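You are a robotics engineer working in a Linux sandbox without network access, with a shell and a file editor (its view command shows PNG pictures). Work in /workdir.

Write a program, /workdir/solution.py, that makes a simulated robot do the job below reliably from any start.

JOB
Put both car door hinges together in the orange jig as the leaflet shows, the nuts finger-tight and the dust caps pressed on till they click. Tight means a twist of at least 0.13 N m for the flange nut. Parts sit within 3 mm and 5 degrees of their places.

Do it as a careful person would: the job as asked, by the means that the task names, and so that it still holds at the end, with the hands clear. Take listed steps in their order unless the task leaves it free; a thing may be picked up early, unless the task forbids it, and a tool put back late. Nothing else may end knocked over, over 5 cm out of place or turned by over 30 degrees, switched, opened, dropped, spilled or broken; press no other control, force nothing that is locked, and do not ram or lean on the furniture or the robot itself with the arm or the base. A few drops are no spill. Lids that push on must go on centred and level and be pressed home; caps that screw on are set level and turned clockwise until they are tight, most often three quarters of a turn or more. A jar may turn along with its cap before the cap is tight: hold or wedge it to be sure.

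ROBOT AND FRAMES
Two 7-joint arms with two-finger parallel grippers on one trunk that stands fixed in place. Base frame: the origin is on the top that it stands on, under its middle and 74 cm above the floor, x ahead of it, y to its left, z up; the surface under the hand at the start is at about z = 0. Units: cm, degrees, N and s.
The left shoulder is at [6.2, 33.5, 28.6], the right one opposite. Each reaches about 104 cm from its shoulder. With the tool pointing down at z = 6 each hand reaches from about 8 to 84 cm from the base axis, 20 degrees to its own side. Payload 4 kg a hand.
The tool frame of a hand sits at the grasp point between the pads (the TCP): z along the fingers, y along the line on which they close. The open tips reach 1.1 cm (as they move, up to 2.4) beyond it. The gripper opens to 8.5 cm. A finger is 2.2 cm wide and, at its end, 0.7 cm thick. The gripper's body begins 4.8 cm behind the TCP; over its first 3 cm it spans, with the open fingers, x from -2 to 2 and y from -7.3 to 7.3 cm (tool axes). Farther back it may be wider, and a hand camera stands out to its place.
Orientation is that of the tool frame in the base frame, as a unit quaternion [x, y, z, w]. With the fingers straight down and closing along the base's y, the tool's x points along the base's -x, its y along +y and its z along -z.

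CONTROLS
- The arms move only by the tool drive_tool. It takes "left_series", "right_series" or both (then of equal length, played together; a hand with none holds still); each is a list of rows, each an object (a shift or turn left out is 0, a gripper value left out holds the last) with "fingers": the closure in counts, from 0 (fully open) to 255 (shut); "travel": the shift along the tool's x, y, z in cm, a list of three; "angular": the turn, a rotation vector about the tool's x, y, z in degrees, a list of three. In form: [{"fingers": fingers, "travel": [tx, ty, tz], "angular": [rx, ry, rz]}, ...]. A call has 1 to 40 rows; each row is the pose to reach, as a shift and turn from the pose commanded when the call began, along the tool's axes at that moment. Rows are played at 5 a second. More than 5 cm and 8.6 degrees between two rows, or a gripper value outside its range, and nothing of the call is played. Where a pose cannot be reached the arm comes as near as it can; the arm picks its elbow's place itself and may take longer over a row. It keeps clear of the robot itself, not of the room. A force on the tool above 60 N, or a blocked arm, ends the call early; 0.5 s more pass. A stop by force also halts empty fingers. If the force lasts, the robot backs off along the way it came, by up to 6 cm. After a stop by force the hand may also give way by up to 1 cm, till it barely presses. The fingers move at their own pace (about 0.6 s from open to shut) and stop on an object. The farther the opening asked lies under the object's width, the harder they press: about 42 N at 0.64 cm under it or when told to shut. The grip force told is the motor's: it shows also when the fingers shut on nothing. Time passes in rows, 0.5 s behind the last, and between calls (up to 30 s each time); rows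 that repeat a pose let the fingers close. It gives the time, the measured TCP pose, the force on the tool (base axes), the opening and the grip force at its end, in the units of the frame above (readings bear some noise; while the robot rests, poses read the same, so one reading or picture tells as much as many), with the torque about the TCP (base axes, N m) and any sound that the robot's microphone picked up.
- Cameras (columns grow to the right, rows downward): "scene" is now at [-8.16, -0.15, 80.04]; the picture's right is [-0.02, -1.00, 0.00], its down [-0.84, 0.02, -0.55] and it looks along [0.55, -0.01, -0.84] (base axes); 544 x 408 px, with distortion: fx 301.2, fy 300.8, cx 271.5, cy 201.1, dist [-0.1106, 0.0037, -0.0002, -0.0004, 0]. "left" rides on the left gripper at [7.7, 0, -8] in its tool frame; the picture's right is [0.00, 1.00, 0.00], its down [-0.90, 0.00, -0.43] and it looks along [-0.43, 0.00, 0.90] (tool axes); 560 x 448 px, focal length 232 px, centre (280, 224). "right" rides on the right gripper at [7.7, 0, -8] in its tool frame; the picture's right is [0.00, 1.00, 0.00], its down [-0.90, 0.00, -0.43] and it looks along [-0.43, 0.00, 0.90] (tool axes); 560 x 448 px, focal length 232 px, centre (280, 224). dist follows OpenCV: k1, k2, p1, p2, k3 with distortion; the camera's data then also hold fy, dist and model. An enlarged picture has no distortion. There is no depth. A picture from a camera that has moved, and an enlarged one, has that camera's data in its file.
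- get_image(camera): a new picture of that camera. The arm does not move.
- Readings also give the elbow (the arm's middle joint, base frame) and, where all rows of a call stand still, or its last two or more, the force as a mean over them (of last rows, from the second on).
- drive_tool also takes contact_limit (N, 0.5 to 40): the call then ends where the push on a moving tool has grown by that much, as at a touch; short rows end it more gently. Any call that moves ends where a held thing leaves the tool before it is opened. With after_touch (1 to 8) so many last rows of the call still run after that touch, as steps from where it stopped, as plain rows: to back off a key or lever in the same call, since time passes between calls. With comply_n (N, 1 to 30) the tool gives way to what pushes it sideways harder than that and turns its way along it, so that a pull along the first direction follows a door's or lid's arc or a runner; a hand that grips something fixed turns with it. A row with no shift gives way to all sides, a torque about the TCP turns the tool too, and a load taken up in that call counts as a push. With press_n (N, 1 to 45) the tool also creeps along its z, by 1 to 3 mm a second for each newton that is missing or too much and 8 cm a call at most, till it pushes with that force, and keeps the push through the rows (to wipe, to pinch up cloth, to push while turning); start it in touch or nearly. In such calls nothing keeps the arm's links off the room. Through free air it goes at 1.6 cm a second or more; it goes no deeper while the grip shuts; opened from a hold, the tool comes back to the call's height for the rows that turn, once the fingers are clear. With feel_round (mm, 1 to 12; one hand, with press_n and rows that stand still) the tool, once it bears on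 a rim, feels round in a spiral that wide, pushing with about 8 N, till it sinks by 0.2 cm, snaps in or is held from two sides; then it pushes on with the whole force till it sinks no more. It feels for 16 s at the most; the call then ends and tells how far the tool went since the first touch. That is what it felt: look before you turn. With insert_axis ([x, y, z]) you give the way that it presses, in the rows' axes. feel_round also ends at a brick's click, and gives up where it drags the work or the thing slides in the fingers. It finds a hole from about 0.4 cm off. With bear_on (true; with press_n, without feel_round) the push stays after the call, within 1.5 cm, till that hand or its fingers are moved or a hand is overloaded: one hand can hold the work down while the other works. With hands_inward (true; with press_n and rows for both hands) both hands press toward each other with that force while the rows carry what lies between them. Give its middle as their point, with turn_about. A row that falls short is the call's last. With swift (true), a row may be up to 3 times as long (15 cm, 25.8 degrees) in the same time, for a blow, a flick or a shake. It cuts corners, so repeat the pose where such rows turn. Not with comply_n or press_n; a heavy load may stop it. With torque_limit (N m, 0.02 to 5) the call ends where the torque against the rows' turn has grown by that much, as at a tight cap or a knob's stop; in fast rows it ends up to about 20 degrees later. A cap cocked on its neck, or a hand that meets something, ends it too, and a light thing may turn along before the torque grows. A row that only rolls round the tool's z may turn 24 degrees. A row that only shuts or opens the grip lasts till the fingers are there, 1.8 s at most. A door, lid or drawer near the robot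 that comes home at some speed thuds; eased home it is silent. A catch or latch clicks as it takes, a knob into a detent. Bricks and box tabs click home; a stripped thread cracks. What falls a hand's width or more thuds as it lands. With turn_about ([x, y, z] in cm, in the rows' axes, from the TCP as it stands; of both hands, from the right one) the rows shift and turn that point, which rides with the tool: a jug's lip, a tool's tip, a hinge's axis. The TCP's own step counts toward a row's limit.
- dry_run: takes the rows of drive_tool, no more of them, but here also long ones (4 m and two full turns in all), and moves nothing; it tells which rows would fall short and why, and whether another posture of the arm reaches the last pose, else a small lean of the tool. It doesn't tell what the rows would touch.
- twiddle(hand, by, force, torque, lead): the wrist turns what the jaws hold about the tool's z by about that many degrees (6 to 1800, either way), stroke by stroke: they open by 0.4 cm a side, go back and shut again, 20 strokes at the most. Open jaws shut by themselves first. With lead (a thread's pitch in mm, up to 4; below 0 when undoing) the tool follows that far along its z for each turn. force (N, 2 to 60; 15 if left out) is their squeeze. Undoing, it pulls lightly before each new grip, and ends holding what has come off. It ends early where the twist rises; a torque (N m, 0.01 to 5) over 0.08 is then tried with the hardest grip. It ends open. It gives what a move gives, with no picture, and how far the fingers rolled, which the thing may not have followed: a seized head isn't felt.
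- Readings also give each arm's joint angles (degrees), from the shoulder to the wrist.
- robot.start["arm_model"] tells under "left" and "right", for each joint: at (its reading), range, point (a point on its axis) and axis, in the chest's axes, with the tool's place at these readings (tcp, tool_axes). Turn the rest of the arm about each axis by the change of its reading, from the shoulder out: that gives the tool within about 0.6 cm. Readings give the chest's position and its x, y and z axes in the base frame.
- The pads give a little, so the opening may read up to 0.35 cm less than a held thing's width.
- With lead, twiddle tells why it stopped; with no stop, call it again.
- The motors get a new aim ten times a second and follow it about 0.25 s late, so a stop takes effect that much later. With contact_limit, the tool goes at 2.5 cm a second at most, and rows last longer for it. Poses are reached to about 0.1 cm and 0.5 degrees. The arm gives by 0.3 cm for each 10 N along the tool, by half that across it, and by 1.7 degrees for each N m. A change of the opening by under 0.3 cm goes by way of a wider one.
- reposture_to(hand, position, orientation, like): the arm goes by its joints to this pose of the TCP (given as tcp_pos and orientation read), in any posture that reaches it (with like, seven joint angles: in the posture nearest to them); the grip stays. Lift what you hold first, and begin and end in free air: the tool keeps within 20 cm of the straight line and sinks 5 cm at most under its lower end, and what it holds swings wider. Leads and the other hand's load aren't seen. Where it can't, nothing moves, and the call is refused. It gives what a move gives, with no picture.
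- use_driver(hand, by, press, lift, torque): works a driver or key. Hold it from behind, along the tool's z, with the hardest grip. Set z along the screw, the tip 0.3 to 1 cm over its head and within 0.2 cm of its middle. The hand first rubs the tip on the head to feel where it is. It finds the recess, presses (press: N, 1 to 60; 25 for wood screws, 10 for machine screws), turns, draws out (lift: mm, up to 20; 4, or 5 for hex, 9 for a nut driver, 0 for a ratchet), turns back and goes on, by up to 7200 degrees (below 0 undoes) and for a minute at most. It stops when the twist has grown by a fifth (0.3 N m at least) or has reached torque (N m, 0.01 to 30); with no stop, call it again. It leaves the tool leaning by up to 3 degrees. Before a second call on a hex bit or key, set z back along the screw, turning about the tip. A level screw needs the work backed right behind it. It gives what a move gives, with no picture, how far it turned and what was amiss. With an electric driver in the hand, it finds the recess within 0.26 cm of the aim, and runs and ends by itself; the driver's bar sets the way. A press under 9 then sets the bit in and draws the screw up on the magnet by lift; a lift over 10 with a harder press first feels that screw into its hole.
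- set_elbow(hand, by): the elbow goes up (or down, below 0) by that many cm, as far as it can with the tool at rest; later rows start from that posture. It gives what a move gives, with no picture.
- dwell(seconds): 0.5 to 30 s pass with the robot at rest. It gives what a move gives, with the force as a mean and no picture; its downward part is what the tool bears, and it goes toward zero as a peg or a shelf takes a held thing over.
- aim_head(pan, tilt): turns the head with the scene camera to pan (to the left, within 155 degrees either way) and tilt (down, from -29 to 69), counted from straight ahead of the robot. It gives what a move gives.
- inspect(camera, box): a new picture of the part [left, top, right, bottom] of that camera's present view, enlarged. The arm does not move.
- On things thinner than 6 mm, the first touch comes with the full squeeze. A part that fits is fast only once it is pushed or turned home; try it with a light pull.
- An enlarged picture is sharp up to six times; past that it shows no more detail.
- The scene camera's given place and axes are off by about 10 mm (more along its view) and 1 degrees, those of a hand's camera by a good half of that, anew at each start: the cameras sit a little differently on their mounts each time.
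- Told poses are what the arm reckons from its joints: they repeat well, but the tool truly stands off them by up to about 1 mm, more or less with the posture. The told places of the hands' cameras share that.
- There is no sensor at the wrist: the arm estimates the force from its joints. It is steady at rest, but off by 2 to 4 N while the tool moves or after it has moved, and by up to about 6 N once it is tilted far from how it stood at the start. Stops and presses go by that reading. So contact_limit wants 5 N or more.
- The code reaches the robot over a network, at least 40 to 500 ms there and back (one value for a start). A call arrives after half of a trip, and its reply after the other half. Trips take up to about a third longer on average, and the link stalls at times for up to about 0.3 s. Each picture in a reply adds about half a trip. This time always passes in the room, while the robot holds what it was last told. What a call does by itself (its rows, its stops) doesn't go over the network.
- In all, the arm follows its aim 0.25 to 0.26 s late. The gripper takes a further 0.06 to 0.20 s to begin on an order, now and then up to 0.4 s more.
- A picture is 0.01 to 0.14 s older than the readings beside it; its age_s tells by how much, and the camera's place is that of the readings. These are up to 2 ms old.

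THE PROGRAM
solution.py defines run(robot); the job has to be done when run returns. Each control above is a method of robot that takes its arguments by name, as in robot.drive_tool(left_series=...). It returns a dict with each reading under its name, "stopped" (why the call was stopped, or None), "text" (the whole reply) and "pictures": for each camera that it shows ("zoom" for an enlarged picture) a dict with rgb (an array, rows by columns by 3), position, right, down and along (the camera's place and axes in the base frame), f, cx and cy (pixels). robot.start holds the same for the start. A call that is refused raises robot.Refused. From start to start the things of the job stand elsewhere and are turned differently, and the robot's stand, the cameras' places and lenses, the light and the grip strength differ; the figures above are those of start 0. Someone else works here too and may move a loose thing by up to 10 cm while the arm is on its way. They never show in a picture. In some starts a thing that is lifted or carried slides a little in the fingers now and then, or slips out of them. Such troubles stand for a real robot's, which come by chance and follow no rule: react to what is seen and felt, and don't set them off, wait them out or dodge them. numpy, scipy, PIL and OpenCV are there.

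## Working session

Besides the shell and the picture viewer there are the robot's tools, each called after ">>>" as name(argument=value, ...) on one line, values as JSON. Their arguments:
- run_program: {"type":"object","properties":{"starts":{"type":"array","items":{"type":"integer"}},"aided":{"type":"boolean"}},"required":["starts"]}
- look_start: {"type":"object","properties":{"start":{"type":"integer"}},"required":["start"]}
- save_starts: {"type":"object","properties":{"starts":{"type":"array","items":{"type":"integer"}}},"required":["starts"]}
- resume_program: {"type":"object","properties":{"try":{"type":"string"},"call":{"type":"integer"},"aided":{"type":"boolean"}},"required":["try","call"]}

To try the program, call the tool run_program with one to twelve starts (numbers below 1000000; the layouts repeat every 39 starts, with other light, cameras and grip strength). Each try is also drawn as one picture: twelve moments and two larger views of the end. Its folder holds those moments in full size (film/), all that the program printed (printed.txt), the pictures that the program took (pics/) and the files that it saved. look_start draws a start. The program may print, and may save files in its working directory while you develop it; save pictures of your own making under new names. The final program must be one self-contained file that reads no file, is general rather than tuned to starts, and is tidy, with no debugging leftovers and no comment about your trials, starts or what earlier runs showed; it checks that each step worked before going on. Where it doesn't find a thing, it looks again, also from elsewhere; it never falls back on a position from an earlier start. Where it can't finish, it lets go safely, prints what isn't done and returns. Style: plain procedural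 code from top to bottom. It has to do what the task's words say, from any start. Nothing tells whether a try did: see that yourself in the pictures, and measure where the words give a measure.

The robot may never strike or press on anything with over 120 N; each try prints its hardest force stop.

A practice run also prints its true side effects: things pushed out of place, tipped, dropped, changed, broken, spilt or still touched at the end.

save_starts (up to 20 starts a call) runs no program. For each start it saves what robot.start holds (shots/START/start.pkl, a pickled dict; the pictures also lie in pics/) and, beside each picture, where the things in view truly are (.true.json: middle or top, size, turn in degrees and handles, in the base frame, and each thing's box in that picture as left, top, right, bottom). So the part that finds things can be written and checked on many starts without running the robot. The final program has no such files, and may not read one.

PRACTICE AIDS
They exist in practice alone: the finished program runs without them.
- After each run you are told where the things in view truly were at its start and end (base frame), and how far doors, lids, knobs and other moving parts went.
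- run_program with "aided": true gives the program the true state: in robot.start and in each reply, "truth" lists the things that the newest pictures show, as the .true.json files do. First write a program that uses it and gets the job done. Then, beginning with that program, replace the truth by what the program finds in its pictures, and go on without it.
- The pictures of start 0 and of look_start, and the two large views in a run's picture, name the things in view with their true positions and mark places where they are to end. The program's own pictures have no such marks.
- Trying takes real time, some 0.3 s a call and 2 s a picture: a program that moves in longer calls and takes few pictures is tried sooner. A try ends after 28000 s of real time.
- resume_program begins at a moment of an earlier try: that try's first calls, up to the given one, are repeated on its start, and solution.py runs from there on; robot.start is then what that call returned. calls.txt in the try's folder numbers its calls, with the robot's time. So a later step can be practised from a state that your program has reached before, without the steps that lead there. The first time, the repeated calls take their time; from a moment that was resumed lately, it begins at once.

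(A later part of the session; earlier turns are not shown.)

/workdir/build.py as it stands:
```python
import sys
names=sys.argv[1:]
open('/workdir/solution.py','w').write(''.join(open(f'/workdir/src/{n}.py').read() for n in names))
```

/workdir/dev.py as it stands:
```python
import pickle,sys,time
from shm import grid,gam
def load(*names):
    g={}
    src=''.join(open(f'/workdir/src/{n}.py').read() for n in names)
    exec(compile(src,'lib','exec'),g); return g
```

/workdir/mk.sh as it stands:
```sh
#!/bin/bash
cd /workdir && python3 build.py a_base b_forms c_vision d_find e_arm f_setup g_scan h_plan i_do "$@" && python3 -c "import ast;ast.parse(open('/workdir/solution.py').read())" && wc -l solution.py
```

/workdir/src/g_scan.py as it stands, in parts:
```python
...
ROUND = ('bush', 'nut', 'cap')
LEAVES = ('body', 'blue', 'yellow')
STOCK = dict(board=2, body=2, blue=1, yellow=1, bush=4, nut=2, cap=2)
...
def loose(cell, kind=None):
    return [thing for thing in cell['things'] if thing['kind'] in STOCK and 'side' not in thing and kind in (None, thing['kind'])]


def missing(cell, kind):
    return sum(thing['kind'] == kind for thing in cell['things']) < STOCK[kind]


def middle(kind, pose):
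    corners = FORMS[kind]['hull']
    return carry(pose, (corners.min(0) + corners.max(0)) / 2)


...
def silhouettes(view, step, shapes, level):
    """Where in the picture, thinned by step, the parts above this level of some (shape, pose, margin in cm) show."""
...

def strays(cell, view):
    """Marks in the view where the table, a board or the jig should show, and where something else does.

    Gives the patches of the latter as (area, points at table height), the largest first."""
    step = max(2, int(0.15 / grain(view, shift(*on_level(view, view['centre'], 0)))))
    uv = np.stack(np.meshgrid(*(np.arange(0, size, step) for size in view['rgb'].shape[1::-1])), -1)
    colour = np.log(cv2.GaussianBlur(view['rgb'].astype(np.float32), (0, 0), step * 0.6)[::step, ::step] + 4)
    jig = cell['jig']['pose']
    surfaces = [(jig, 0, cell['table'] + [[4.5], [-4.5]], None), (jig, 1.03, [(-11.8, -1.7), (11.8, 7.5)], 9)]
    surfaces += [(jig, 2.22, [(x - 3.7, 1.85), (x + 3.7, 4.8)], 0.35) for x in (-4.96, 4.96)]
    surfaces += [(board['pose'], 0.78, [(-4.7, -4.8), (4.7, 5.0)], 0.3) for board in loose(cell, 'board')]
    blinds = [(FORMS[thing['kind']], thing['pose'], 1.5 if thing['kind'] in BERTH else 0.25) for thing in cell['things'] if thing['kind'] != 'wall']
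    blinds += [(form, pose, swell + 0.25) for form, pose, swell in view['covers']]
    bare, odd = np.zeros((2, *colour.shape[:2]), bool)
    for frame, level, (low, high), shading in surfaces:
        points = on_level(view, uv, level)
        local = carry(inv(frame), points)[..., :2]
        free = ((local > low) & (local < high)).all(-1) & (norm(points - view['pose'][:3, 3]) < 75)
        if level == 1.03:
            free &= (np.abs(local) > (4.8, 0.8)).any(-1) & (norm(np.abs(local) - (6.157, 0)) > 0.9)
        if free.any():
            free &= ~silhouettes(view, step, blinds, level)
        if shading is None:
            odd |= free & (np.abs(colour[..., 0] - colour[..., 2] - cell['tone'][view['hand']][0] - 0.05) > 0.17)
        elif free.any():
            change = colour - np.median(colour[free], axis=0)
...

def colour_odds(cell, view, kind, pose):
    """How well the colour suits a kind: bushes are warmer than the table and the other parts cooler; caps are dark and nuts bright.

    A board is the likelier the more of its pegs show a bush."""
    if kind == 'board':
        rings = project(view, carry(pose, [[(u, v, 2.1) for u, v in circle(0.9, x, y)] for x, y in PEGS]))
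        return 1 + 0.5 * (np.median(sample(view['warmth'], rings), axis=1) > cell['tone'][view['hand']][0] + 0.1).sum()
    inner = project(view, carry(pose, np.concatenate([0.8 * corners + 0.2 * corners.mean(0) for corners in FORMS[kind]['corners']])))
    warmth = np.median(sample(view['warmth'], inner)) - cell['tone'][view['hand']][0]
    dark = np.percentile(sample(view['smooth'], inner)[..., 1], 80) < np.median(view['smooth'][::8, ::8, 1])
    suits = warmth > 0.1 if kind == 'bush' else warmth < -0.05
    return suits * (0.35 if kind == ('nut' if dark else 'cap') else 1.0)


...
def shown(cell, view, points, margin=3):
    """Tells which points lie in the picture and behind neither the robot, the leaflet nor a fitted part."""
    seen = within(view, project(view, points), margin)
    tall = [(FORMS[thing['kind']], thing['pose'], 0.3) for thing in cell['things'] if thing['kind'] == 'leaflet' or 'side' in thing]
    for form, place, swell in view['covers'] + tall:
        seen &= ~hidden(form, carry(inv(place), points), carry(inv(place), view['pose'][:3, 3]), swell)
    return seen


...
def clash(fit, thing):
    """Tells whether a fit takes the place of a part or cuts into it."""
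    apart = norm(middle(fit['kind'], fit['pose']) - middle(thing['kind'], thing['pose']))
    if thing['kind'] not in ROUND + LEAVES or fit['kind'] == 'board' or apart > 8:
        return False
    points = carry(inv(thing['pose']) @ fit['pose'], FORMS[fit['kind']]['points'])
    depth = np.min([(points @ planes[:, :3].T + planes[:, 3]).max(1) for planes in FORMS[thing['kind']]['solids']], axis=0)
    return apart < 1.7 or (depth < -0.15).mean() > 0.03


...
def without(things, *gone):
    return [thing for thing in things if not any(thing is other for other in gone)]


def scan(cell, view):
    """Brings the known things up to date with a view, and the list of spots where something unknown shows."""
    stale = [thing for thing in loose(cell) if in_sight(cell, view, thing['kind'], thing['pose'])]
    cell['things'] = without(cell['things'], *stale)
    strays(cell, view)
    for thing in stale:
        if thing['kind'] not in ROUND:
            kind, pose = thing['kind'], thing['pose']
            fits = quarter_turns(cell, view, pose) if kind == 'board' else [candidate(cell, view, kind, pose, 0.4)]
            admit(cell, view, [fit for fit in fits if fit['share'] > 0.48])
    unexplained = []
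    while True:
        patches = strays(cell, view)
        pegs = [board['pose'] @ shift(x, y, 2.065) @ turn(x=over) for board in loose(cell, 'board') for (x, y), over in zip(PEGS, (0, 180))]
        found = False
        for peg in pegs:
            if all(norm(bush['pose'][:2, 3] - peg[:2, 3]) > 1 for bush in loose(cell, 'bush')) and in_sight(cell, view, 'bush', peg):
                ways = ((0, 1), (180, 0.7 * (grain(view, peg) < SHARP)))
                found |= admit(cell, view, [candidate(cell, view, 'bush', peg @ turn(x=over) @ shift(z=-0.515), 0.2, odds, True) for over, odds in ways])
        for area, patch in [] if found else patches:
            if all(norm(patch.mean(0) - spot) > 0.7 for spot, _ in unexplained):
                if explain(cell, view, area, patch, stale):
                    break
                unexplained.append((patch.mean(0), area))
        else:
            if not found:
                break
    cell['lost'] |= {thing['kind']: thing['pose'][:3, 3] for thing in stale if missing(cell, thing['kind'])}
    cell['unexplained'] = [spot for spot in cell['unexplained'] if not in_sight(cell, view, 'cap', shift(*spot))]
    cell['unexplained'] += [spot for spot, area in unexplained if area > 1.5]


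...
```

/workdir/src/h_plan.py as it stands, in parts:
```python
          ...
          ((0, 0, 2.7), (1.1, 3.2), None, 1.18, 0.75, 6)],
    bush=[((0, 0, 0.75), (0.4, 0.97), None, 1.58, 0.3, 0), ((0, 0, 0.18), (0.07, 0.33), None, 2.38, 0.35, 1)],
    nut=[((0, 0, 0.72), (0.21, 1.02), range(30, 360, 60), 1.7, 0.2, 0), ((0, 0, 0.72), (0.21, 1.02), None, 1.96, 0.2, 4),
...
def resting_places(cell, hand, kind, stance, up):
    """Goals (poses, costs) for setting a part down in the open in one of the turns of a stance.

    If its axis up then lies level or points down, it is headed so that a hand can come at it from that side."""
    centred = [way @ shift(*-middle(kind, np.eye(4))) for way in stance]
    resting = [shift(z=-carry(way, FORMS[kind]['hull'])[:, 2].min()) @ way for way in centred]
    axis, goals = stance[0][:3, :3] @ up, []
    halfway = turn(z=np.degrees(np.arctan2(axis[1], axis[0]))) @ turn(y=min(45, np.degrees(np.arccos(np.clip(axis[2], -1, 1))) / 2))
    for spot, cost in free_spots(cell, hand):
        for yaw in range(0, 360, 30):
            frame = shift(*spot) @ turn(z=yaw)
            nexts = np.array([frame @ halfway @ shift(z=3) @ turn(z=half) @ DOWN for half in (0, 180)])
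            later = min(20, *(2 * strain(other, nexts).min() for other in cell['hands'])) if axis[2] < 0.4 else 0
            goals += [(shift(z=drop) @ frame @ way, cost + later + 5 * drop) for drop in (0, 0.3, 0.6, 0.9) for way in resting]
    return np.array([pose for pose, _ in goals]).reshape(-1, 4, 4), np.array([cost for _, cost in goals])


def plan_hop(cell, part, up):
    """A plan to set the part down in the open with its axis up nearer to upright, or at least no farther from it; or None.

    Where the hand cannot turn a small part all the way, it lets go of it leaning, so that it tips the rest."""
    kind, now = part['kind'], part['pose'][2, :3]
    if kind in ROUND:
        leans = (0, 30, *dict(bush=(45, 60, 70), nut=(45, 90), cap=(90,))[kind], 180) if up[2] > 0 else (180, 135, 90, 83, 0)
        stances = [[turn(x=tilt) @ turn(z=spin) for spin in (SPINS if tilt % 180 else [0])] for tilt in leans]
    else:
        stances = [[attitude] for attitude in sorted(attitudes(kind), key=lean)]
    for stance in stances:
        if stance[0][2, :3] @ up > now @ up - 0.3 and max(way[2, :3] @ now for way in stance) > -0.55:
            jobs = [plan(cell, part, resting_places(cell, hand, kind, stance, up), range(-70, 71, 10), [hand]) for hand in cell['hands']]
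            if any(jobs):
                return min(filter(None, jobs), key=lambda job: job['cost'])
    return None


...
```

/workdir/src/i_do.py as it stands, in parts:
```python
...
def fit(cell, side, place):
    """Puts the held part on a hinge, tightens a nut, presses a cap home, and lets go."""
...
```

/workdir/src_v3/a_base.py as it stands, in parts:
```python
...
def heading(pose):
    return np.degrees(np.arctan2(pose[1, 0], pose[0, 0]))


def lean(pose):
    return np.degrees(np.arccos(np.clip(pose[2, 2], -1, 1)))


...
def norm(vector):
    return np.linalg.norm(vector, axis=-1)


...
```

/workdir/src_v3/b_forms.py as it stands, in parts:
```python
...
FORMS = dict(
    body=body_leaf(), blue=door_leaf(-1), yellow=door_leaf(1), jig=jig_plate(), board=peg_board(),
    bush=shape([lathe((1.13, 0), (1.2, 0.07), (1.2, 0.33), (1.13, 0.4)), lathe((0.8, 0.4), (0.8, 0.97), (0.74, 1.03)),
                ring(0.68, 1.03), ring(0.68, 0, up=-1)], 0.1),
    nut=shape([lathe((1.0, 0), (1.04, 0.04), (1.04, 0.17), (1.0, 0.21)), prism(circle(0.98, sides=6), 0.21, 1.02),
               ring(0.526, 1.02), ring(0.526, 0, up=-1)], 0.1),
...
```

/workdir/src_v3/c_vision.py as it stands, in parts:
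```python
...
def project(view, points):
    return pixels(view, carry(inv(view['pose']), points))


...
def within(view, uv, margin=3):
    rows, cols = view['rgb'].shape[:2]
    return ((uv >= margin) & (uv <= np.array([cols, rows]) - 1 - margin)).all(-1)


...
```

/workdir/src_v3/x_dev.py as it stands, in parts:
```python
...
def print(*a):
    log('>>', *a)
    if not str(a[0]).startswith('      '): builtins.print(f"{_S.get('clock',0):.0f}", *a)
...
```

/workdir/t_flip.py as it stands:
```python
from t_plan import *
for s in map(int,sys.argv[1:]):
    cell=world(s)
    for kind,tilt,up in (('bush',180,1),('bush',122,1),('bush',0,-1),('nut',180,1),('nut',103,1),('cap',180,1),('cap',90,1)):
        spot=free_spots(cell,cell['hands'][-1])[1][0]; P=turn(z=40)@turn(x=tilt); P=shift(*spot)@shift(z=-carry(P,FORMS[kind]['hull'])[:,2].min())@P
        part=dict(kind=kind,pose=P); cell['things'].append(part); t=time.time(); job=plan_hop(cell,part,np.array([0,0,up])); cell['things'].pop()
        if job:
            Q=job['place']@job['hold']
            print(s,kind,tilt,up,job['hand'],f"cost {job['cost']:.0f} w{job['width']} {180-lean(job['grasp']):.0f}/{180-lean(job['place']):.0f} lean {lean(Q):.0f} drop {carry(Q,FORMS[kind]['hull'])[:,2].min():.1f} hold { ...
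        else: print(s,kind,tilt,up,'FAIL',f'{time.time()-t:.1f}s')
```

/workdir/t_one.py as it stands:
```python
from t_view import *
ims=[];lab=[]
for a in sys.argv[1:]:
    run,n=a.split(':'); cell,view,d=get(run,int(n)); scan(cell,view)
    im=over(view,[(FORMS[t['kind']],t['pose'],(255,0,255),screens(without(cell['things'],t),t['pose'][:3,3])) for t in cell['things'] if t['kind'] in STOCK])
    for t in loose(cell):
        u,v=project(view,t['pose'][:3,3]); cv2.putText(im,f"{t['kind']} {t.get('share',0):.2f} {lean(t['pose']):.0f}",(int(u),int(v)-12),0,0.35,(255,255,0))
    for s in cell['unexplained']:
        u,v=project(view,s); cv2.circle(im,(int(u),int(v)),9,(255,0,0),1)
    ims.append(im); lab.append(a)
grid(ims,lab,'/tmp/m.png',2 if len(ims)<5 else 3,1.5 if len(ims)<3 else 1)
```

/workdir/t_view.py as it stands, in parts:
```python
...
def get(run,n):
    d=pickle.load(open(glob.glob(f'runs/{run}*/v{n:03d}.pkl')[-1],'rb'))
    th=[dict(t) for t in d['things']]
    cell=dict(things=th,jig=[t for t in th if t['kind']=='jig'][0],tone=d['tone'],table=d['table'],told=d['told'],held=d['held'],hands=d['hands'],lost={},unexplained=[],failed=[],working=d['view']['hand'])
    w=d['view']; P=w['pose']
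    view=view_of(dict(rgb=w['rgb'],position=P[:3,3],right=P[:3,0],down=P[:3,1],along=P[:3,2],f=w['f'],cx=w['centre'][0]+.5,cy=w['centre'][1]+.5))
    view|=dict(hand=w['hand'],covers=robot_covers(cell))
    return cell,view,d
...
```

>>> run_program(starts=[173,156], aided=true)

```text
start 173: the program ran to its end; ended at 276 s after 114 calls; force stops 0; side effects: none; picture: runs/022_start173/film.png
truly, at the start (base frame, cm): body leaf middle [19.3, 20.9, 2.2], turned -69.0 degrees; blue dotted door leaf middle [42.5, 21.1, 2.0], turned -23.0 degrees; flanged bush middle [26.6, 25.0, 2.0], turned 93.0 degrees; flanged bush middle [26.9, 19.6, 2.0], turned 93.0 degrees; body leaf middle [40.2, -36.9, 2.2], turned 2.0 degrees; yellow dotted door leaf middle [42.9, -0.7, 2.0], turned 57.0 degrees; flanged bush middle [20.8, -26.7, 2.0], turned 112.0 degrees; flanged bush middle [22.8, -31.7, 2.0], turned 112.0 degrees; flange nut middle [25.0, 37.6, 0.5], turned 139.0 degrees; dust cap middle [37.1, 8.1, 0.8], turned 68.0 degrees; flange nut middle [42.6, -14.7, 0.5], turned -136.0 degrees; dust cap middle [23.6, -6.0, 1.8], turned -178.0 degrees; peg board middle [29.5, 22.4, 1.1], turned -87.0 degrees; leaflet middle [61.1, 1.9, 13.3], turned -94.0 degrees; peg board middle [24.4, -28.2, 1.1], turned -68.0 degrees
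truly, at the end (base frame, cm): body leaf middle [19.3, 20.9, 2.2], turned -69.0 degrees; blue dotted door leaf middle [42.5, 21.1, 2.0], turned -23.0 degrees; flanged bush middle [26.7, 25.0, 2.0], turned 93.0 degrees; flanged bush middle [35.5, -20.0, 0.5], turned 177.0 degrees; body leaf middle [40.2, -36.9, 2.2], turned 2.0 degrees; yellow dotted door leaf middle [42.9, -0.7, 2.0], turned 57.0 degrees; flanged bush middle [20.8, -26.7, 2.0], turned 112.0 degrees; flanged bush middle [22.8, -31.7, 2.0], turned 112.0 degrees; flange nut middle [25.0, 37.6, 0.5], turned 139.0 degrees; dust cap middle [37.1, 8.1, 0.8], turned 68.0 degrees; flange nut middle [42.6, -14.7, 0.5], turned -136.0 degrees; dust cap middle [23.6, -6.0, 1.8], turned -178.0 degrees
126 picked 2.37 release lean 60
144 want 0 got 0 moved 1.0 [([48.1, -26.7, 0.5], 180)]
171 picked 1.56 release lean 0
182 want 180 got 0 moved 0.0 [([37.5, -24.0, 0.5], 180)]
209 picked 1.56 release lean 83
224 want 180 got 0 moved 1.6 [([44.9, -24.5, 0.5], 180)]
256 picked 1.52 release lean 0
267 want 180 got 0 moved 0.1 [([35.5, -20.0, 0.5], 180)]
end 276.1 real 341

start 156: the program ran to its end; ended at 284 s after 139 calls; force stops 0; side effects: none; picture: runs/022_start156/film.png
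truly, at the start (base frame, cm): body leaf middle [48.5, -21.6, 2.2], turned -96.0 degrees; blue dotted door leaf middle [33.8, 4.0, 2.0], turned -73.0 degrees; flanged bush middle [29.0, -21.1, 2.0], turned -144.0 degrees; flanged bush middle [33.3, -18.0, 2.0], turned -144.0 degrees; body leaf middle [89.5, -17.9, 2.2], turned -69.0 degrees; yellow dotted door leaf middle [73.2, -14.3, 2.0], turned 143.0 degrees; flanged bush middle [77.3, -0.4, 2.0], turned 160.0 degrees; flanged bush middle [82.4, -2.2, 2.0], turned 160.0 degrees; flange nut middle [30.7, -4.4, 0.5], turned 50.0 degrees; dust cap middle [12.2, 11.1, 0.8], turned -127.0 degrees; flange nut middle [71.1, 3.2, 0.5], turned -123.0 degrees; dust cap middle [51.5, 2.5, 0.8], turned 71.0 degrees; leaflet middle [64.6, 21.0, 13.3], turned 2.0 degrees; peg board middle [29.6, -17.4, 1.1], turned 36.0 degrees
truly, at the end (base frame, cm): body leaf middle [48.5, -21.6, 2.2], turned -96.0 degrees; blue dotted door leaf middle [33.8, 4.0, 2.0], turned -73.0 degrees; flanged bush middle [28.9, -21.1, 2.0], turned -144.0 degrees; flanged bush middle [64.9, -30.2, 0.5], turned 1.0 degrees; body leaf middle [89.5, -17.9, 2.2], turned -69.0 degrees; yellow dotted door leaf middle [73.2, -14.3, 2.0], turned 143.0 degrees; flanged bush middle [77.3, -0.4, 2.0], turned 160.0 degrees; flanged bush middle [82.4, -2.2, 2.0], turned 160.0 degrees; flange nut middle [30.7, -4.4, 0.5], turned 50.0 degrees; dust cap middle [12.2, 11.1, 0.8], turned -127.0 degrees; flange nut middle [71.1, 3.2, 0.5], turned -123.0 degrees; dust cap middle [51.5, 2.5, 0.8], turned 71.0 degrees
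83 picked 2.37 release lean 60
101 want 0 got 0 moved 0.9 [([63.1, -24.6, 0.5], 180)]
121 picked 1.57 release lean 90
136 want 180 got 180 moved 1.8 [([58.6, -35.4, 0.5], 0)]
159 picked 2.27 release lean 60
176 want 0 got 0 moved 1.3 [([63.0, -25.0, 0.5], 180)]
198 picked 1.6 release lean 83
211 want 180 got 0 moved 1.2 [([59.0, -32.4, 0.5], 180)]
229 picked 1.54 release lean 90
243 want 180 got 0 moved 1.7 [([61.1, -19.9, 0.5], 180)]
263 picked 1.6 release lean 90
278 want 180 got 0 moved 1.4 [([64.9, -30.2, 0.5], 180)]
end 283.5 real 340
```

```bash
cd /workdir && python3 - <<'EOF'
def sub(path, old, new):
    s=open(path).read(); assert s.count(old)==1,(path,old,s.count(old)); open(path,'w').write(s.replace(old,new))
H='src/h_plan.py'
sub(H,"(180, 135, 90, 83, 0)","(180, 135, 110, 100, 90, 0)")
sub(H,"bush=[((0, 0, 0.75)","bush=[((0, 0, 0.78)")
sub(H,"for drop in (0, 0.3, 0.6, 0.9) for","for drop in (0, 0.3, 0.6, 0.9, 1.2) for")
EOF
export OMP_NUM_THREADS=1 OPENBLAS_NUM_THREADS=1; sed -i "s/for kind,tilt,up in .*/for kind,tilt,up in (('bush',0,-1),):/" t_flip.py; python3 t_flip.py 17 36 9 > /tmp/a.txt & python3 t_flip.py 0 10 22 29 ; wait; cat /tmp/a.txt; ./mk.sh x_exp x_dev
```

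```text
0 bush 0 -1 right cost 26 w1.58 40/70 lean 110 drop 1.2 hold [0.97 0.   2.4 ] 1.2s
10 bush 0 -1 left cost 22 w1.58 40/60 lean 100 drop 0.9 hold [0.97 0.   2.4 ] 2.2s
22 bush 0 -1 right cost 23 w1.58 40/60 lean 100 drop 0.9 hold [0.97 0.   2.4 ] 3.7s
29 bush 0 -1 left cost 27 w1.58 30/70 lean 100 drop 0.9 hold [0.93 0.   2.43] 4.0s
17 bush 0 -1 right cost 23 w1.58 40/50 lean 90 drop 0.6 hold [0.97 0.   2.4 ] 7.2s
36 bush 0 -1 left cost 21 w1.58 40/50 lean 90 drop 0.6 hold [-0.97  0.    2.4 ] 9.1s
9 bush 0 -1 left cost 25 w1.58 40/70 lean 110 drop 1.2 hold [0.97 0.   2.4 ] 1.7s
1859 solution.py
```

>>> run_program(starts=[173,156], aided=true)

```text
start 173: the program ran to its end; ended at 340 s after 118 calls; force stops 0; side effects: none; picture: runs/023_start173/film.png
truly, at the start (base frame, cm): body leaf middle [19.3, 20.9, 2.2], turned -69.0 degrees; blue dotted door leaf middle [42.5, 21.1, 2.0], turned -23.0 degrees; flanged bush middle [26.6, 25.0, 2.0], turned 93.0 degrees; flanged bush middle [26.9, 19.6, 2.0], turned 93.0 degrees; body leaf middle [40.2, -36.9, 2.2], turned 2.0 degrees; yellow dotted door leaf middle [42.9, -0.7, 2.0], turned 57.0 degrees; flanged bush middle [20.8, -26.7, 2.0], turned 112.0 degrees; flanged bush middle [22.8, -31.7, 2.0], turned 112.0 degrees; flange nut middle [25.0, 37.6, 0.5], turned 139.0 degrees; dust cap middle [37.1, 8.1, 0.8], turned 68.0 degrees; flange nut middle [42.6, -14.7, 0.5], turned -136.0 degrees; dust cap middle [23.6, -6.0, 1.8], turned -178.0 degrees; peg board middle [29.5, 22.4, 1.1], turned -87.0 degrees; leaflet middle [61.1, 1.9, 13.3], turned -94.0 degrees; peg board middle [24.4, -28.2, 1.1], turned -68.0 degrees
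truly, at the end (base frame, cm): 
131 picked 2.37 release lean 60
150 want 0 got 0 moved 1.2 [([48.2, -26.9, 0.5], 180)]
186 picked 1.56 release lean 0
196 want 180 got 0 moved 0.1 [([37.5, -24.0, 0.5], 180)]
236 picked 1.61 release lean 0
247 want 180 got 0 moved 0.0 []
313 picked 1.61 release lean 90
320 mishap something is in the way on the table
end 340.2 real 484

start 156: the program ran to its end; ended at 235 s after 103 calls; force stops 0; side effects: none; picture: runs/023_start156/film.png
truly, at the start (base frame, cm): body leaf middle [48.5, -21.6, 2.2], turned -96.0 degrees; blue dotted door leaf middle [33.8, 4.0, 2.0], turned -73.0 degrees; flanged bush middle [29.0, -21.1, 2.0], turned -144.0 degrees; flanged bush middle [33.3, -18.0, 2.0], turned -144.0 degrees; body leaf middle [89.5, -17.9, 2.2], turned -69.0 degrees; yellow dotted door leaf middle [73.2, -14.3, 2.0], turned 143.0 degrees; flanged bush middle [77.3, -0.4, 2.0], turned 160.0 degrees; flanged bush middle [82.4, -2.2, 2.0], turned 160.0 degrees; flange nut middle [30.7, -4.4, 0.5], turned 50.0 degrees; dust cap middle [12.2, 11.1, 0.8], turned -127.0 degrees; flange nut middle [71.1, 3.2, 0.5], turned -123.0 degrees; dust cap middle [51.5, 2.5, 0.8], turned 71.0 degrees; leaflet middle [64.6, 21.0, 13.3], turned 2.0 degrees; peg board middle [29.6, -17.4, 1.1], turned 36.0 degrees
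truly, at the end (base frame, cm): body leaf middle [48.5, -21.6, 2.2], turned -96.0 degrees; blue dotted door leaf middle [33.8, 4.0, 2.0], turned -73.0 degrees; flanged bush middle [28.9, -21.1, 2.0], turned -144.0 degrees; flanged bush middle [59.5, -35.1, 0.5], turned -43.0 degrees; body leaf middle [89.5, -17.9, 2.2], turned -69.0 degrees; yellow dotted door leaf middle [73.2, -14.3, 2.0], turned 143.0 degrees; flanged bush middle [77.3, -0.4, 2.0], turned 160.0 degrees; flanged bush middle [82.4, -2.2, 2.0], turned 160.0 degrees; flange nut middle [30.7, -4.4, 0.5], turned 50.0 degrees; dust cap middle [12.2, 11.1, 0.8], turned -127.0 degrees; flange nut middle [71.1, 3.2, 0.5], turned -123.0 degrees; dust cap middle [51.5, 2.5, 0.8], turned 71.0 degrees
86 picked 2.37 release lean 60
103 want 0 got 0 moved 1.1 [([63.0, -24.7, 0.5], 180)]
132 picked 1.54 release lean 90
146 want 180 got 180 moved 1.9 [([58.6, -31.7, 0.5], 0)]
175 picked 2.3 release lean 60
193 want 0 got 0 moved 1.4 [([63.1, -23.0, 0.5], 180)]
214 picked 1.6 release lean 100
228 want 180 got 180 moved 1.5 [([59.5, -35.1, 0.5], 0)]
end 234.6 real 308
```

```bash
cd /workdir && sed -n '60,200p' runs/023_start173/log.txt | cut -c1-260
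```

```text
 207 163.3 drive r 6  [48.26, -26.86, 10.84] F [0.0, -1.0, 0.0] g 8.49 J [21, 31, 18, 107, -13, 44, 109]  
 209 163.3 VIEW 13 call 60 look_again right 60
 210 163.3   scan: yellow0.73 blue0.69 cap0.91 board0.84 bush0.70 bush0.79 body0.67 cap0.91 board0.54 body0.53 bush0.66 nut0.75 nut0.68 bush0.58 odd [[5.0, 10.0, 0.0], [35.0, 21.0, -0.0], [9.0, 48.0, 0.0], [14.0, 36.0, 0.0], [6.0, 16.0, -0.0], [60.0, -57.0, 0.
 213 163.3 VIEW 14 call 61 look_again right 18
 214 163.3   scan: yellow0.73 blue0.69 cap0.91 board0.84 bush0.70 bush0.79 body0.67 cap0.91 board0.54 body0.53 bush0.66 nut0.75 nut0.68 bush0.58 odd [[5.0, 10.0, 0.0], [35.0, 21.0, -0.0], [9.0, 48.0, 0.0], [14.0, 36.0, 0.0], [6.0, 16.0, -0.0], [60.0, -57.0, 0.
 226 163.3   plan bush [48.2, -26.81, -0.0] h0 l0 right cost 5.5 w1.58 g2.48 tilt 0/0 False
 237 179.8 drive r 4  [48.19, -26.79, 7.38] F [1.0, -1.0, -0.0] g 2.48 J [20, 35, 17, 109, -16, 38, 112]  
 241 183.6 drive r 15 {'contact_limit': 8} [48.21, -26.81, 2.88] F [1.0, -1.0, 0.0] g 2.48 J [18, 40, 14, 110, -18, 32, 113]  
 241 183.6   lower -> 0.0 [0.01, -0.0]
 243 184.9 drive r 1  [48.22, -26.81, 2.9] F [1.0, -1.0, 0.0] g 1.56 J [18, 40, 14, 110, -18, 32, 113]  
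 244 186.0 drive r 2  [48.19, -26.81, 6.91] F [1.0, -1.0, -1.0] g 1.56 J [20, 35, 17, 109, -16, 38, 112]  
 244 186.0 >> picked 1.56 release lean 0
 248 188.3 drive r 7  [37.51, -23.9, 7.89] F [1.0, -1.0, -0.0] g 1.56 J [28, 26, 16, 127, -15, 29, 105]  
 253 192.2 drive r 16 {'contact_limit': 6} [37.49, -23.94, 2.88] F [1.0, -0.0, -0.0] g 1.56 J [25, 34, 12, 129, -22, 19, 111]  
 253 192.2   lower -> 0.0 [-0.01, 0.02]
 255 193.3 drive r 1  [37.49, -23.94, 2.88] F [1.0, 0.0, -1.0] g 3.56 J [25, 34, 12, 129, -22, 19, 111]  
 256 194.4 drive r 2  [37.5, -23.96, 6.9] F [0.0, -1.0, 0.0] g 3.56 J [28, 27, 17, 128, -18, 27, 107]  
 259 196.5 drive r 6  [37.47, -27.47, 12.05] F [1.0, -1.0, 0.0] g 8.51 J [30, 20, 26, 126, -13, 37, 95]  
 260 196.5 VIEW 15 call 74 look_again right 60
 263 196.5   scan: yellow0.73 blue0.69 cap0.91 cap0.91 board0.54 body0.53 bush0.66 nut0.75 board0.69 body0.64 bush0.61 bush0.73 cap0.54 nut0.69 bush0.54 odd [[5.0, 10.0, 0.0], [35.0, 21.0, -0.0], [9.0, 48.0, 0.0], [14.0, 36.0, 0.0], [6.0, 16.0, -0.0], [60.0, -
 266 196.5 VIEW 16 call 75 look_again right 18
 266 196.5   scan: yellow0.73 blue0.69 cap0.91 cap0.91 board0.54 body0.53 bush0.66 nut0.75 board0.69 body0.64 bush0.61 bush0.73 cap0.54 nut0.69 bush0.63 odd [[5.0, 10.0, 0.0], [35.0, 21.0, -0.0], [9.0, 48.0, 0.0], [14.0, 36.0, 0.0], [6.0, 16.0, -0.0], [60.0, -
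 266 196.5 >> want 180 got 0 moved 0.1 [([37.5, -24.0, 0.5], 180)]
 280 196.5   plan bush [37.51, -24.04, -0.0] h-0 l0 right cost 6.8 w1.58 g2.48 tilt 0/0 False
 293 215.2 drive r 4  [37.49, -24.03, 10.86] F [-1.0, 0.0, 0.0] g 8.51 J [34, 22, 24, 126, -15, 35, 91]  
 294 215.2 VIEW 17 call 78 look_again right 60
 296 215.2   scan: yellow0.73 blue0.69 cap0.91 cap0.91 board0.54 body0.53 bush0.66 nut0.75 board0.69 bush0.73 body0.59 bush0.67 bush0.56 nut0.70 odd [[5.0, 10.0, 0.0], [35.0, 21.0, -0.0], [9.0, 48.0, 0.0], [14.0, 36.0, 0.0], [6.0, 16.0, -0.0], [60.0, -57.0, 0.
 300 215.2 VIEW 18 call 79 look_again right 18
 300 215.2   scan: yellow0.73 blue0.69 cap0.91 cap0.91 board0.54 body0.53 bush0.66 nut0.75 board0.69 bush0.73 body0.59 bush0.67 nut0.70 bush0.70 odd [[5.0, 10.0, 0.0], [35.0, 21.0, -0.0], [9.0, 48.0, 0.0], [14.0, 36.0, 0.0], [6.0, 16.0, -0.0], [60.0, -57.0, 0.
 310 215.2   plan bush [37.5, -24.02, 0.0] h-0 l0 right cost 6.8 w1.58 g2.48 tilt 0/0 False
 320 229.8 drive r 6  [37.52, -24.06, 7.42] F [1.0, -0.0, 0.0] g 2.44 J [35, 27, 25, 128, -23, 29, 83]  
 324 233.5 drive r 15 {'contact_limit': 8} [37.47, -24.03, 2.86] F [-0.0, -0.0, -0.0] g 2.48 J [28, 34, 17, 129, -29, 20, 88]  
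 324 233.5   lower -> -0.02 [-0.03, -0.01]
 325 234.8 drive r 1  [37.47, -24.03, 2.88] F [0.0, 0.0, 0.0] g 1.61 J [28, 34, 17, 129, -29, 20, 88]  
 327 235.9 drive r 2  [37.52, -24.02, 6.94] F [1.0, -1.0, -1.0] g 1.61 J [34, 28, 24, 128, -25, 28, 85]  
 327 235.9 >> picked 1.61 release lean 0
 330 238.4 drive r 8  [39.45, -7.9, 7.87] F [1.0, -1.0, 0.0] g 1.61 J [50, 34, 19, 111, -17, 38, 84]  
 336 242.3 drive r 16 {'contact_limit': 6} [39.49, -7.97, 2.89] F [0.0, -1.0, 1.0] g 1.61 J [48, 40, 16, 112, -19, 31, 86]  
 336 242.3   lower -> 0.01 [-0.01, -0.01]
 338 243.7 drive r 1  [39.49, -7.95, 2.88] F [0.0, -1.0, -0.0] g 3.56 J [48, 40, 16, 112, -19, 31, 86]  
 340 244.9 drive r 2  [39.44, -7.99, 6.89] F [1.0, -0.0, 0.0] g 3.56 J [49, 34, 17, 111, -16, 37, 84]  
 342 247.1 drive r 6  [39.53, -14.36, 10.81] F [1.0, 0.0, -0.0] g 8.51 J [25, 25, 10, 122, -34, 34, 102]  
 344 247.1 VIEW 19 call 92 look_again right 60
 346 247.1   scan: blue0.69 cap0.91 board0.54 body0.53 bush0.66 nut0.75 board0.69 bush0.73 body0.59 bush0.67 yellow0.70 cap0.78 bush0.58 nut0.67 odd [[5.0, 10.0, 0.0], [35.0, 21.0, -0.0], [9.0, 48.0, 0.0], [14.0, 36.0, 0.0], [6.0, 16.0, -0.0], [60.0, -57.0, 0.
 349 247.1 VIEW 20 call 93 look_again right 18
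 350 247.1   scan: blue0.69 cap0.91 board0.54 body0.53 bush0.66 nut0.75 board0.69 bush0.73 body0.59 bush0.67 yellow0.70 cap0.78 nut0.67 bush0.80 odd [[5.0, 10.0, 0.0], [35.0, 21.0, -0.0], [9.0, 48.0, 0.0], [14.0, 36.0, 0.0], [6.0, 16.0, -0.0], [60.0, -57.0, 0.
 350 247.1 >> want 180 got 0 moved 0.0 []
 363 247.1   plan bush [39.48, -7.96, 0.0] h-0 l0 right cost 23.1 w1.58 g2.48 tilt 40/50 False
 378 269.1 drive r 25  [39.9, -8.67, 10.97] F [1.0, 0.0, 0.0] g 8.51 J [30, 43, 31, 107, -58, 75, -24]  
 381 269.1 VIEW 21 call 96 look_again right 60
 385 269.1   scan: board0.69 bush0.73 body0.59 bush0.67 nut0.67 blue0.64 board0.77 yellow0.62 bush0.53 nut0.49 bush0.61 nut0.48 odd [[5.0, 10.0, 0.0], [60.0, -57.0, 0.0], [6.0, -42.0, 0.0], [37.0, -57.0, 0.0], [39.0, -34.0, 0.0], [20.0, 36.0, 0.0], [5.0, -11.0
 389 269.1 VIEW 22 call 97 look_again right 18
 391 269.1   scan: board0.69 bush0.73 body0.59 bush0.67 nut0.67 blue0.64 board0.77 bush0.53 nut0.48 yellow0.51 cap0.83 bush0.75 odd [[5.0, 10.0, 0.0], [60.0, -57.0, 0.0], [6.0, -42.0, 0.0], [37.0, -57.0, 0.0], [39.0, -34.0, 0.0], [20.0, 36.0, 0.0], [5.0, -11.0
 400 269.1   plan bush [39.54, -7.92, -0.0] h-0 l0 right cost 23.1 w1.58 g2.48 tilt 30/60 False
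 415 291.4 drive r 28  [39.4, -7.51, 11.03] F [0.0, -1.0, 1.0] g 8.51 J [65, 42, 17, 94, 14, 64, 46]  
 417 291.4 VIEW 23 call 100 look_again right 60
 418 291.4   scan: blue0.64 board0.77 bush0.53 nut0.48 yellow0.51 cap0.83 board0.68 body0.56 bush0.58 bush0.57 bush0.59 nut0.63 odd [[5.0, 10.0, 0.0], [6.0, -42.0, 0.0], [20.0, 36.0, 0.0], [5.0, -11.0, 0.0], [2.0, 26.0, 0.0], [19.0, -15.0, -0.0]]
 421 291.4 VIEW 24 call 101 look_again right 18
 422 291.4   scan: blue0.64 board0.77 bush0.53 nut0.48 yellow0.51 cap0.83 board0.68 body0.56 bush0.58 bush0.57 bush0.72 nut0.70 odd [[5.0, 10.0, 0.0], [6.0, -42.0, 0.0], [20.0, 36.0, 0.0], [5.0, -11.0, 0.0], [2.0, 26.0, 0.0], [19.0, -15.0, -0.0]]
 432 291.4   plan bush [39.53, -8.02, -0.0] h0 l0 right cost 22.4 w1.58 g2.48 tilt 30/60 False
 443 306.6 drive r 5  [39.41, -7.63, 7.56] F [-1.0, -2.0, 0.0] g 2.53 J [64, 46, 17, 95, 14, 59, 45]  
 447 310.4 drive r 15 {'contact_limit': 8} [39.44, -7.63, 3.07] F [-0.0, -2.0, 1.0] g 2.48 J [64, 50, 16, 96, 14, 54, 43]  
 447 310.4   lower -> -0.01 [0.02, -0.0]
 448 311.6 drive r 1  [39.44, -7.63, 3.08] F [-0.0, -2.0, 1.0] g 1.61 J [64, 50, 16, 96, 14, 54, 43]  
 450 312.8 drive r 2  [39.4, -7.67, 7.1] F [-1.0, -0.0, -1.0] g 1.61 J [64, 46, 17, 96, 14, 58, 45]  
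 450 312.8 >> picked 1.61 release lean 90
 457 317.7 drive r 20  [16.07, 17.97, 7.13] F [0.0, 0.0, 3.0] g 1.61 J [40, 74, -33, 61, -18, 83, 127]  
 460 320.0 drive r 16 {'contact_limit': 6} [16.08, 18.07, 4.29] F [1.0, 0.0, 5.0] g 1.61 J [41, 77, -33, 60, -17, 82, 128] STOP stopped in row 8 (right hand): the force on the tool changed by as much as was asked 
 460 320.0   lower -> 2.08 [0.02, 0.03]
 460 320.0 >> mishap something is in the way on the table
 462 321.9 drive r 6  [16.09, 18.06, 10.28] F [1.0, 1.0, 2.0] g 1.61 J [40, 72, -34, 61, -18, 85, 124]  
 470 327.1 drive r 21  [37.42, -23.67, 8.05] F [-0.0, -1.0, 1.0] g 1.61 J [50, 40, 23, 110, 8, 55, 40]  
 476 331.0 drive r 16 {'contact_limit': 6} [37.66, -23.57, 3.09] F [-0.0, -2.0, 0.0] g 1.61 J [49, 46, 22, 110, 7, 48, 39]  
 476 331.0   lower -> 0.01 [0.05, -0.0]
 477 332.1 drive r 1  [37.67, -23.57, 3.1] F [-1.0, -3.0, 0.0] g 3.56 J [49, 46, 22, 110, 7, 48, 39]  
 478 333.2 drive r 2  [37.67, -23.58, 7.1] F [-1.0, -1.0, 1.0] g 3.56 J [49, 41, 22, 110, 8, 53, 40]  
 482 337.5 drive r 17  [57.57, -26.65, 61.92] F [-1.0, 1.0, -2.0] g 3.56 J [40, 2, 35, 64, -2, 70, 2]  
 484 340.2 repos r 0  [57.49, -26.64, 61.94] F [-1.0, -0.0, -2.0] g 3.56 J [23, 2, 17, 64, -1, 70, 1]  
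```

View /workdir/runs/023_start173/film.png

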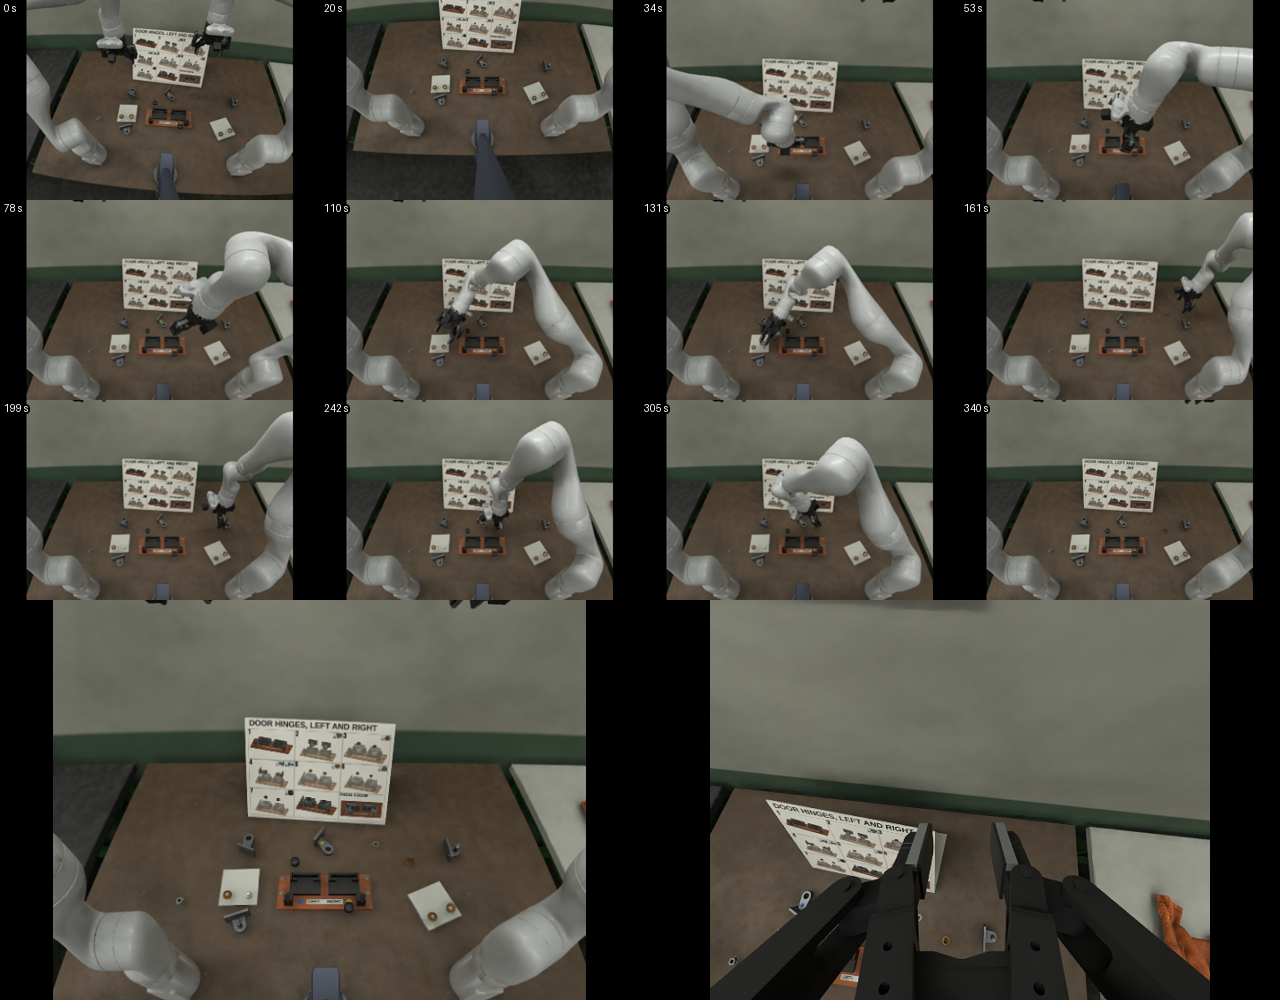

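```bash
cd /workdir && python3 - <<'EOF'
def sub(path, old, new):
    s=open(path).read(); assert s.count(old)==1,(path,old,s.count(old)); open(path,'w').write(s.replace(old,new))
G='src/g_scan.py'
sub(G,'''def strays(cell, view):''','''def overlooked(view, points):
    """Tells which points are near enough, and seen steeply enough, to make out what lies there."""
    sights = view['pose'][:3, 3] - points
    return norm(sights) < np.minimum(75, sights[..., 2] / 0.47)


def strays(cell, view):''')
sub(G,"& (norm(points - view['pose'][:3, 3]) < 75)","& overlooked(view, points)")
sub(G,'''def colour_odds(cell''','''def vacated(view, thing):
    """Tells whether much of a thing's silhouette is marked as bare."""
    step, bare, odd = view['marks']
    return (bare & ~odd)[silhouettes(view, step, [(FORMS[thing['kind']], thing['pose'], 0)], -1)].mean() > 0.35


def colour_odds(cell''')
sub(G,"    seen = within(view, project(view, points), margin)\n","    seen = within(view, project(view, points), margin) & overlooked(view, points * [1, 1, 0])\n")
sub(G,'''    if thing['kind'] not in ROUND + LEAVES or fit['kind'] == 'board' or apart > 8:
        return False
''','''    if thing['kind'] not in ROUND + LEAVES or fit['kind'] == 'board' or apart > 8:
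        return fit['kind'] == thing['kind'] and apart < 8
''')
sub(G,'''    """Brings the known things up to date with a view, and the list of spots where something unknown shows."""''',
'''    """Brings the known things up to date with a view, and the list of spots where something unknown shows.

    A thing that is not made out again stays on the list until its place is seen bare or taken."""''')
sub(G,'''    cell['lost'] |= {thing['kind']: thing['pose'][:3, 3] for thing in stale if missing(cell, thing['kind'])}
''','''    for thing in stale:
        if missing(cell, thing['kind']) and not any(clash(thing, other) for other in cell['things']):
            if vacated(view, thing):
                cell['lost'][thing['kind']] = thing['pose'][:3, 3]
            else:
                cell['things'].append(thing)
''')
EOF
export OMP_NUM_THREADS=1 OPENBLAS_NUM_THREADS=1
cat > t_seq.py <<'EOF'
from t_view import *
# replays scans over a sequence of saved views, carrying the beliefs along
run=sys.argv[1]; cell=None
for n in sys.argv[2:]:
    c,view,d=get(run,int(n))
    if cell is not None: c['things']=cell['things']; c['jig']=cell['jig']
    cell=c; t=time.time(); before=list(cell['things']); scan(cell,view)
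    print(n,f'{time.time()-t:.1f}s',' '.join(f"{x['kind']}{middle(x['kind'],x['pose']).round(1)}h{heading(x['pose']):.0f}l{lean(x['pose']):.0f}s{x.get('share',0):.2f}" for x in without(loose(cell),*before)),np.round(cell['unexplained']).tolist(),'COUNT',{k:len(loose(cell,k)) for k in STOCK if len(loose(cell,k))!=STOCK[k]})
EOF
python3 t_seq.py 023_start173 19 20 21 22 23 24 | cut -c1-700;  python3 t_seq.py 023_start173 15 16| cut -c1-700; python3 t_one.py 023_start173:21 023_start173:15 023_start173:23 023_start173:13
```

```text
19 3.2s yellow[42.9 -0.8  2. ]h57l0s0.70 cap[23.6 -6.   1.8]h0l0s0.78 bush[39.5 -7.9  0.5]h0l0s0.58 nut[ 42.6 -14.6   0.5]h15l0s0.67 [[39.0, -34.0, -0.0]] COUNT {}
20 0.4s bush[39.5 -8.   0.5]h-0l0s0.80 [] COUNT {}
21 0.5s yellow[42.9 -0.8  2. ]h56l0s0.62 bush[39.5 -7.9  0.5]h-0l0s0.61 [] COUNT {}
22 0.5s yellow[43.  -0.8  2. ]h57l0s0.51 bush[39.5 -7.9  0.5]h-0l0s0.75 [] COUNT {}
23 1.2s bush[39.5 -7.9  0.5]h0l0s0.59 nut[ 42.7 -14.8   0.5]h15l0s0.63 [] COUNT {}
24 0.8s bush[39.5 -8.   0.5]h0l0s0.72 nut[ 42.7 -14.7   0.5]h14l0s0.70 [] COUNT {}
15 1.3s board[ 24.5 -28.1   1.1]h-68l0s0.69 body[ 40.2 -36.7   2.2]h2l0s0.64 bush[ 21.  -26.6   2.1]h-68l0s0.61 bush[ 23.  -31.6   2.1]h-68l180s0.73 nut[ 42.6 -14.8   0.5]h15l0s0.69 bush[ 37.5 -24.1   0.5]h-0l0s0.54 [] COUNT {}
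16 0.6s bush[ 37.5 -24.    0.5]h-0l0s0.63 [] COUNT {}
```

View /tmp/m.png

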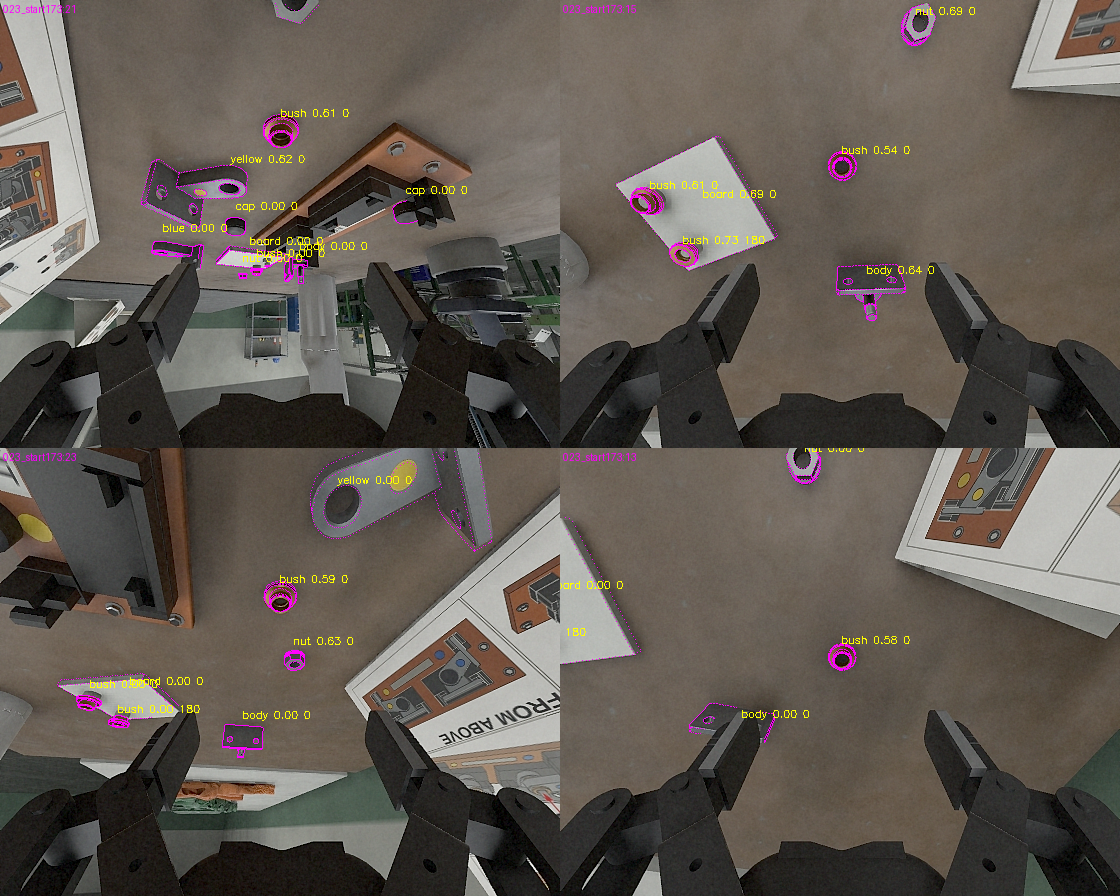

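```bash
cd /workdir && export OMP_NUM_THREADS=1 OPENBLAS_NUM_THREADS=1; (python3 t_scan.py c 26 39 40 43 45 > /tmp/a.txt 2>&1 &  python3 t_scan.py c 49 60 67 75 > /tmp/b.txt 2>&1; wait); cat /tmp/a.txt /tmp/b.txt | tr ';' '\n' | grep -i "SURVEY\|MISS\|FALSE\|error\|t0/\|warn" | cut -c1-100 | grep -v "t0/0"; ./mk.sh x_dev
```

```text
26 SURVEY body 0.54 2.1
 BAD cap 0.76 e[-0.19  0.28 -0.47] y0 t0/33
39 SURVEY body 0.73 0.8
40 SURVEY body 0.66 0.4
43 SURVEY body 0.70 0.7
 MISS nut[6.9, -22.9, 0.5]
45 SURVEY body 0.64 2.0
49 SURVEY body 0.65 1.7
60 SURVEY body 0.64 1.0
 BAD cap 0.54 e[-0.09  0.05  0.03] y0 t0/180
67 SURVEY body 0.61 0.9
 BAD nut 0.47 e[-0.29 -0.18 -0.49] y19 t0/47
75 SURVEY body 0.66 1.4
 BAD nut 0.57 e[-0.14  0.08  0.01] y-4 t0/180
1847 solution.py
```

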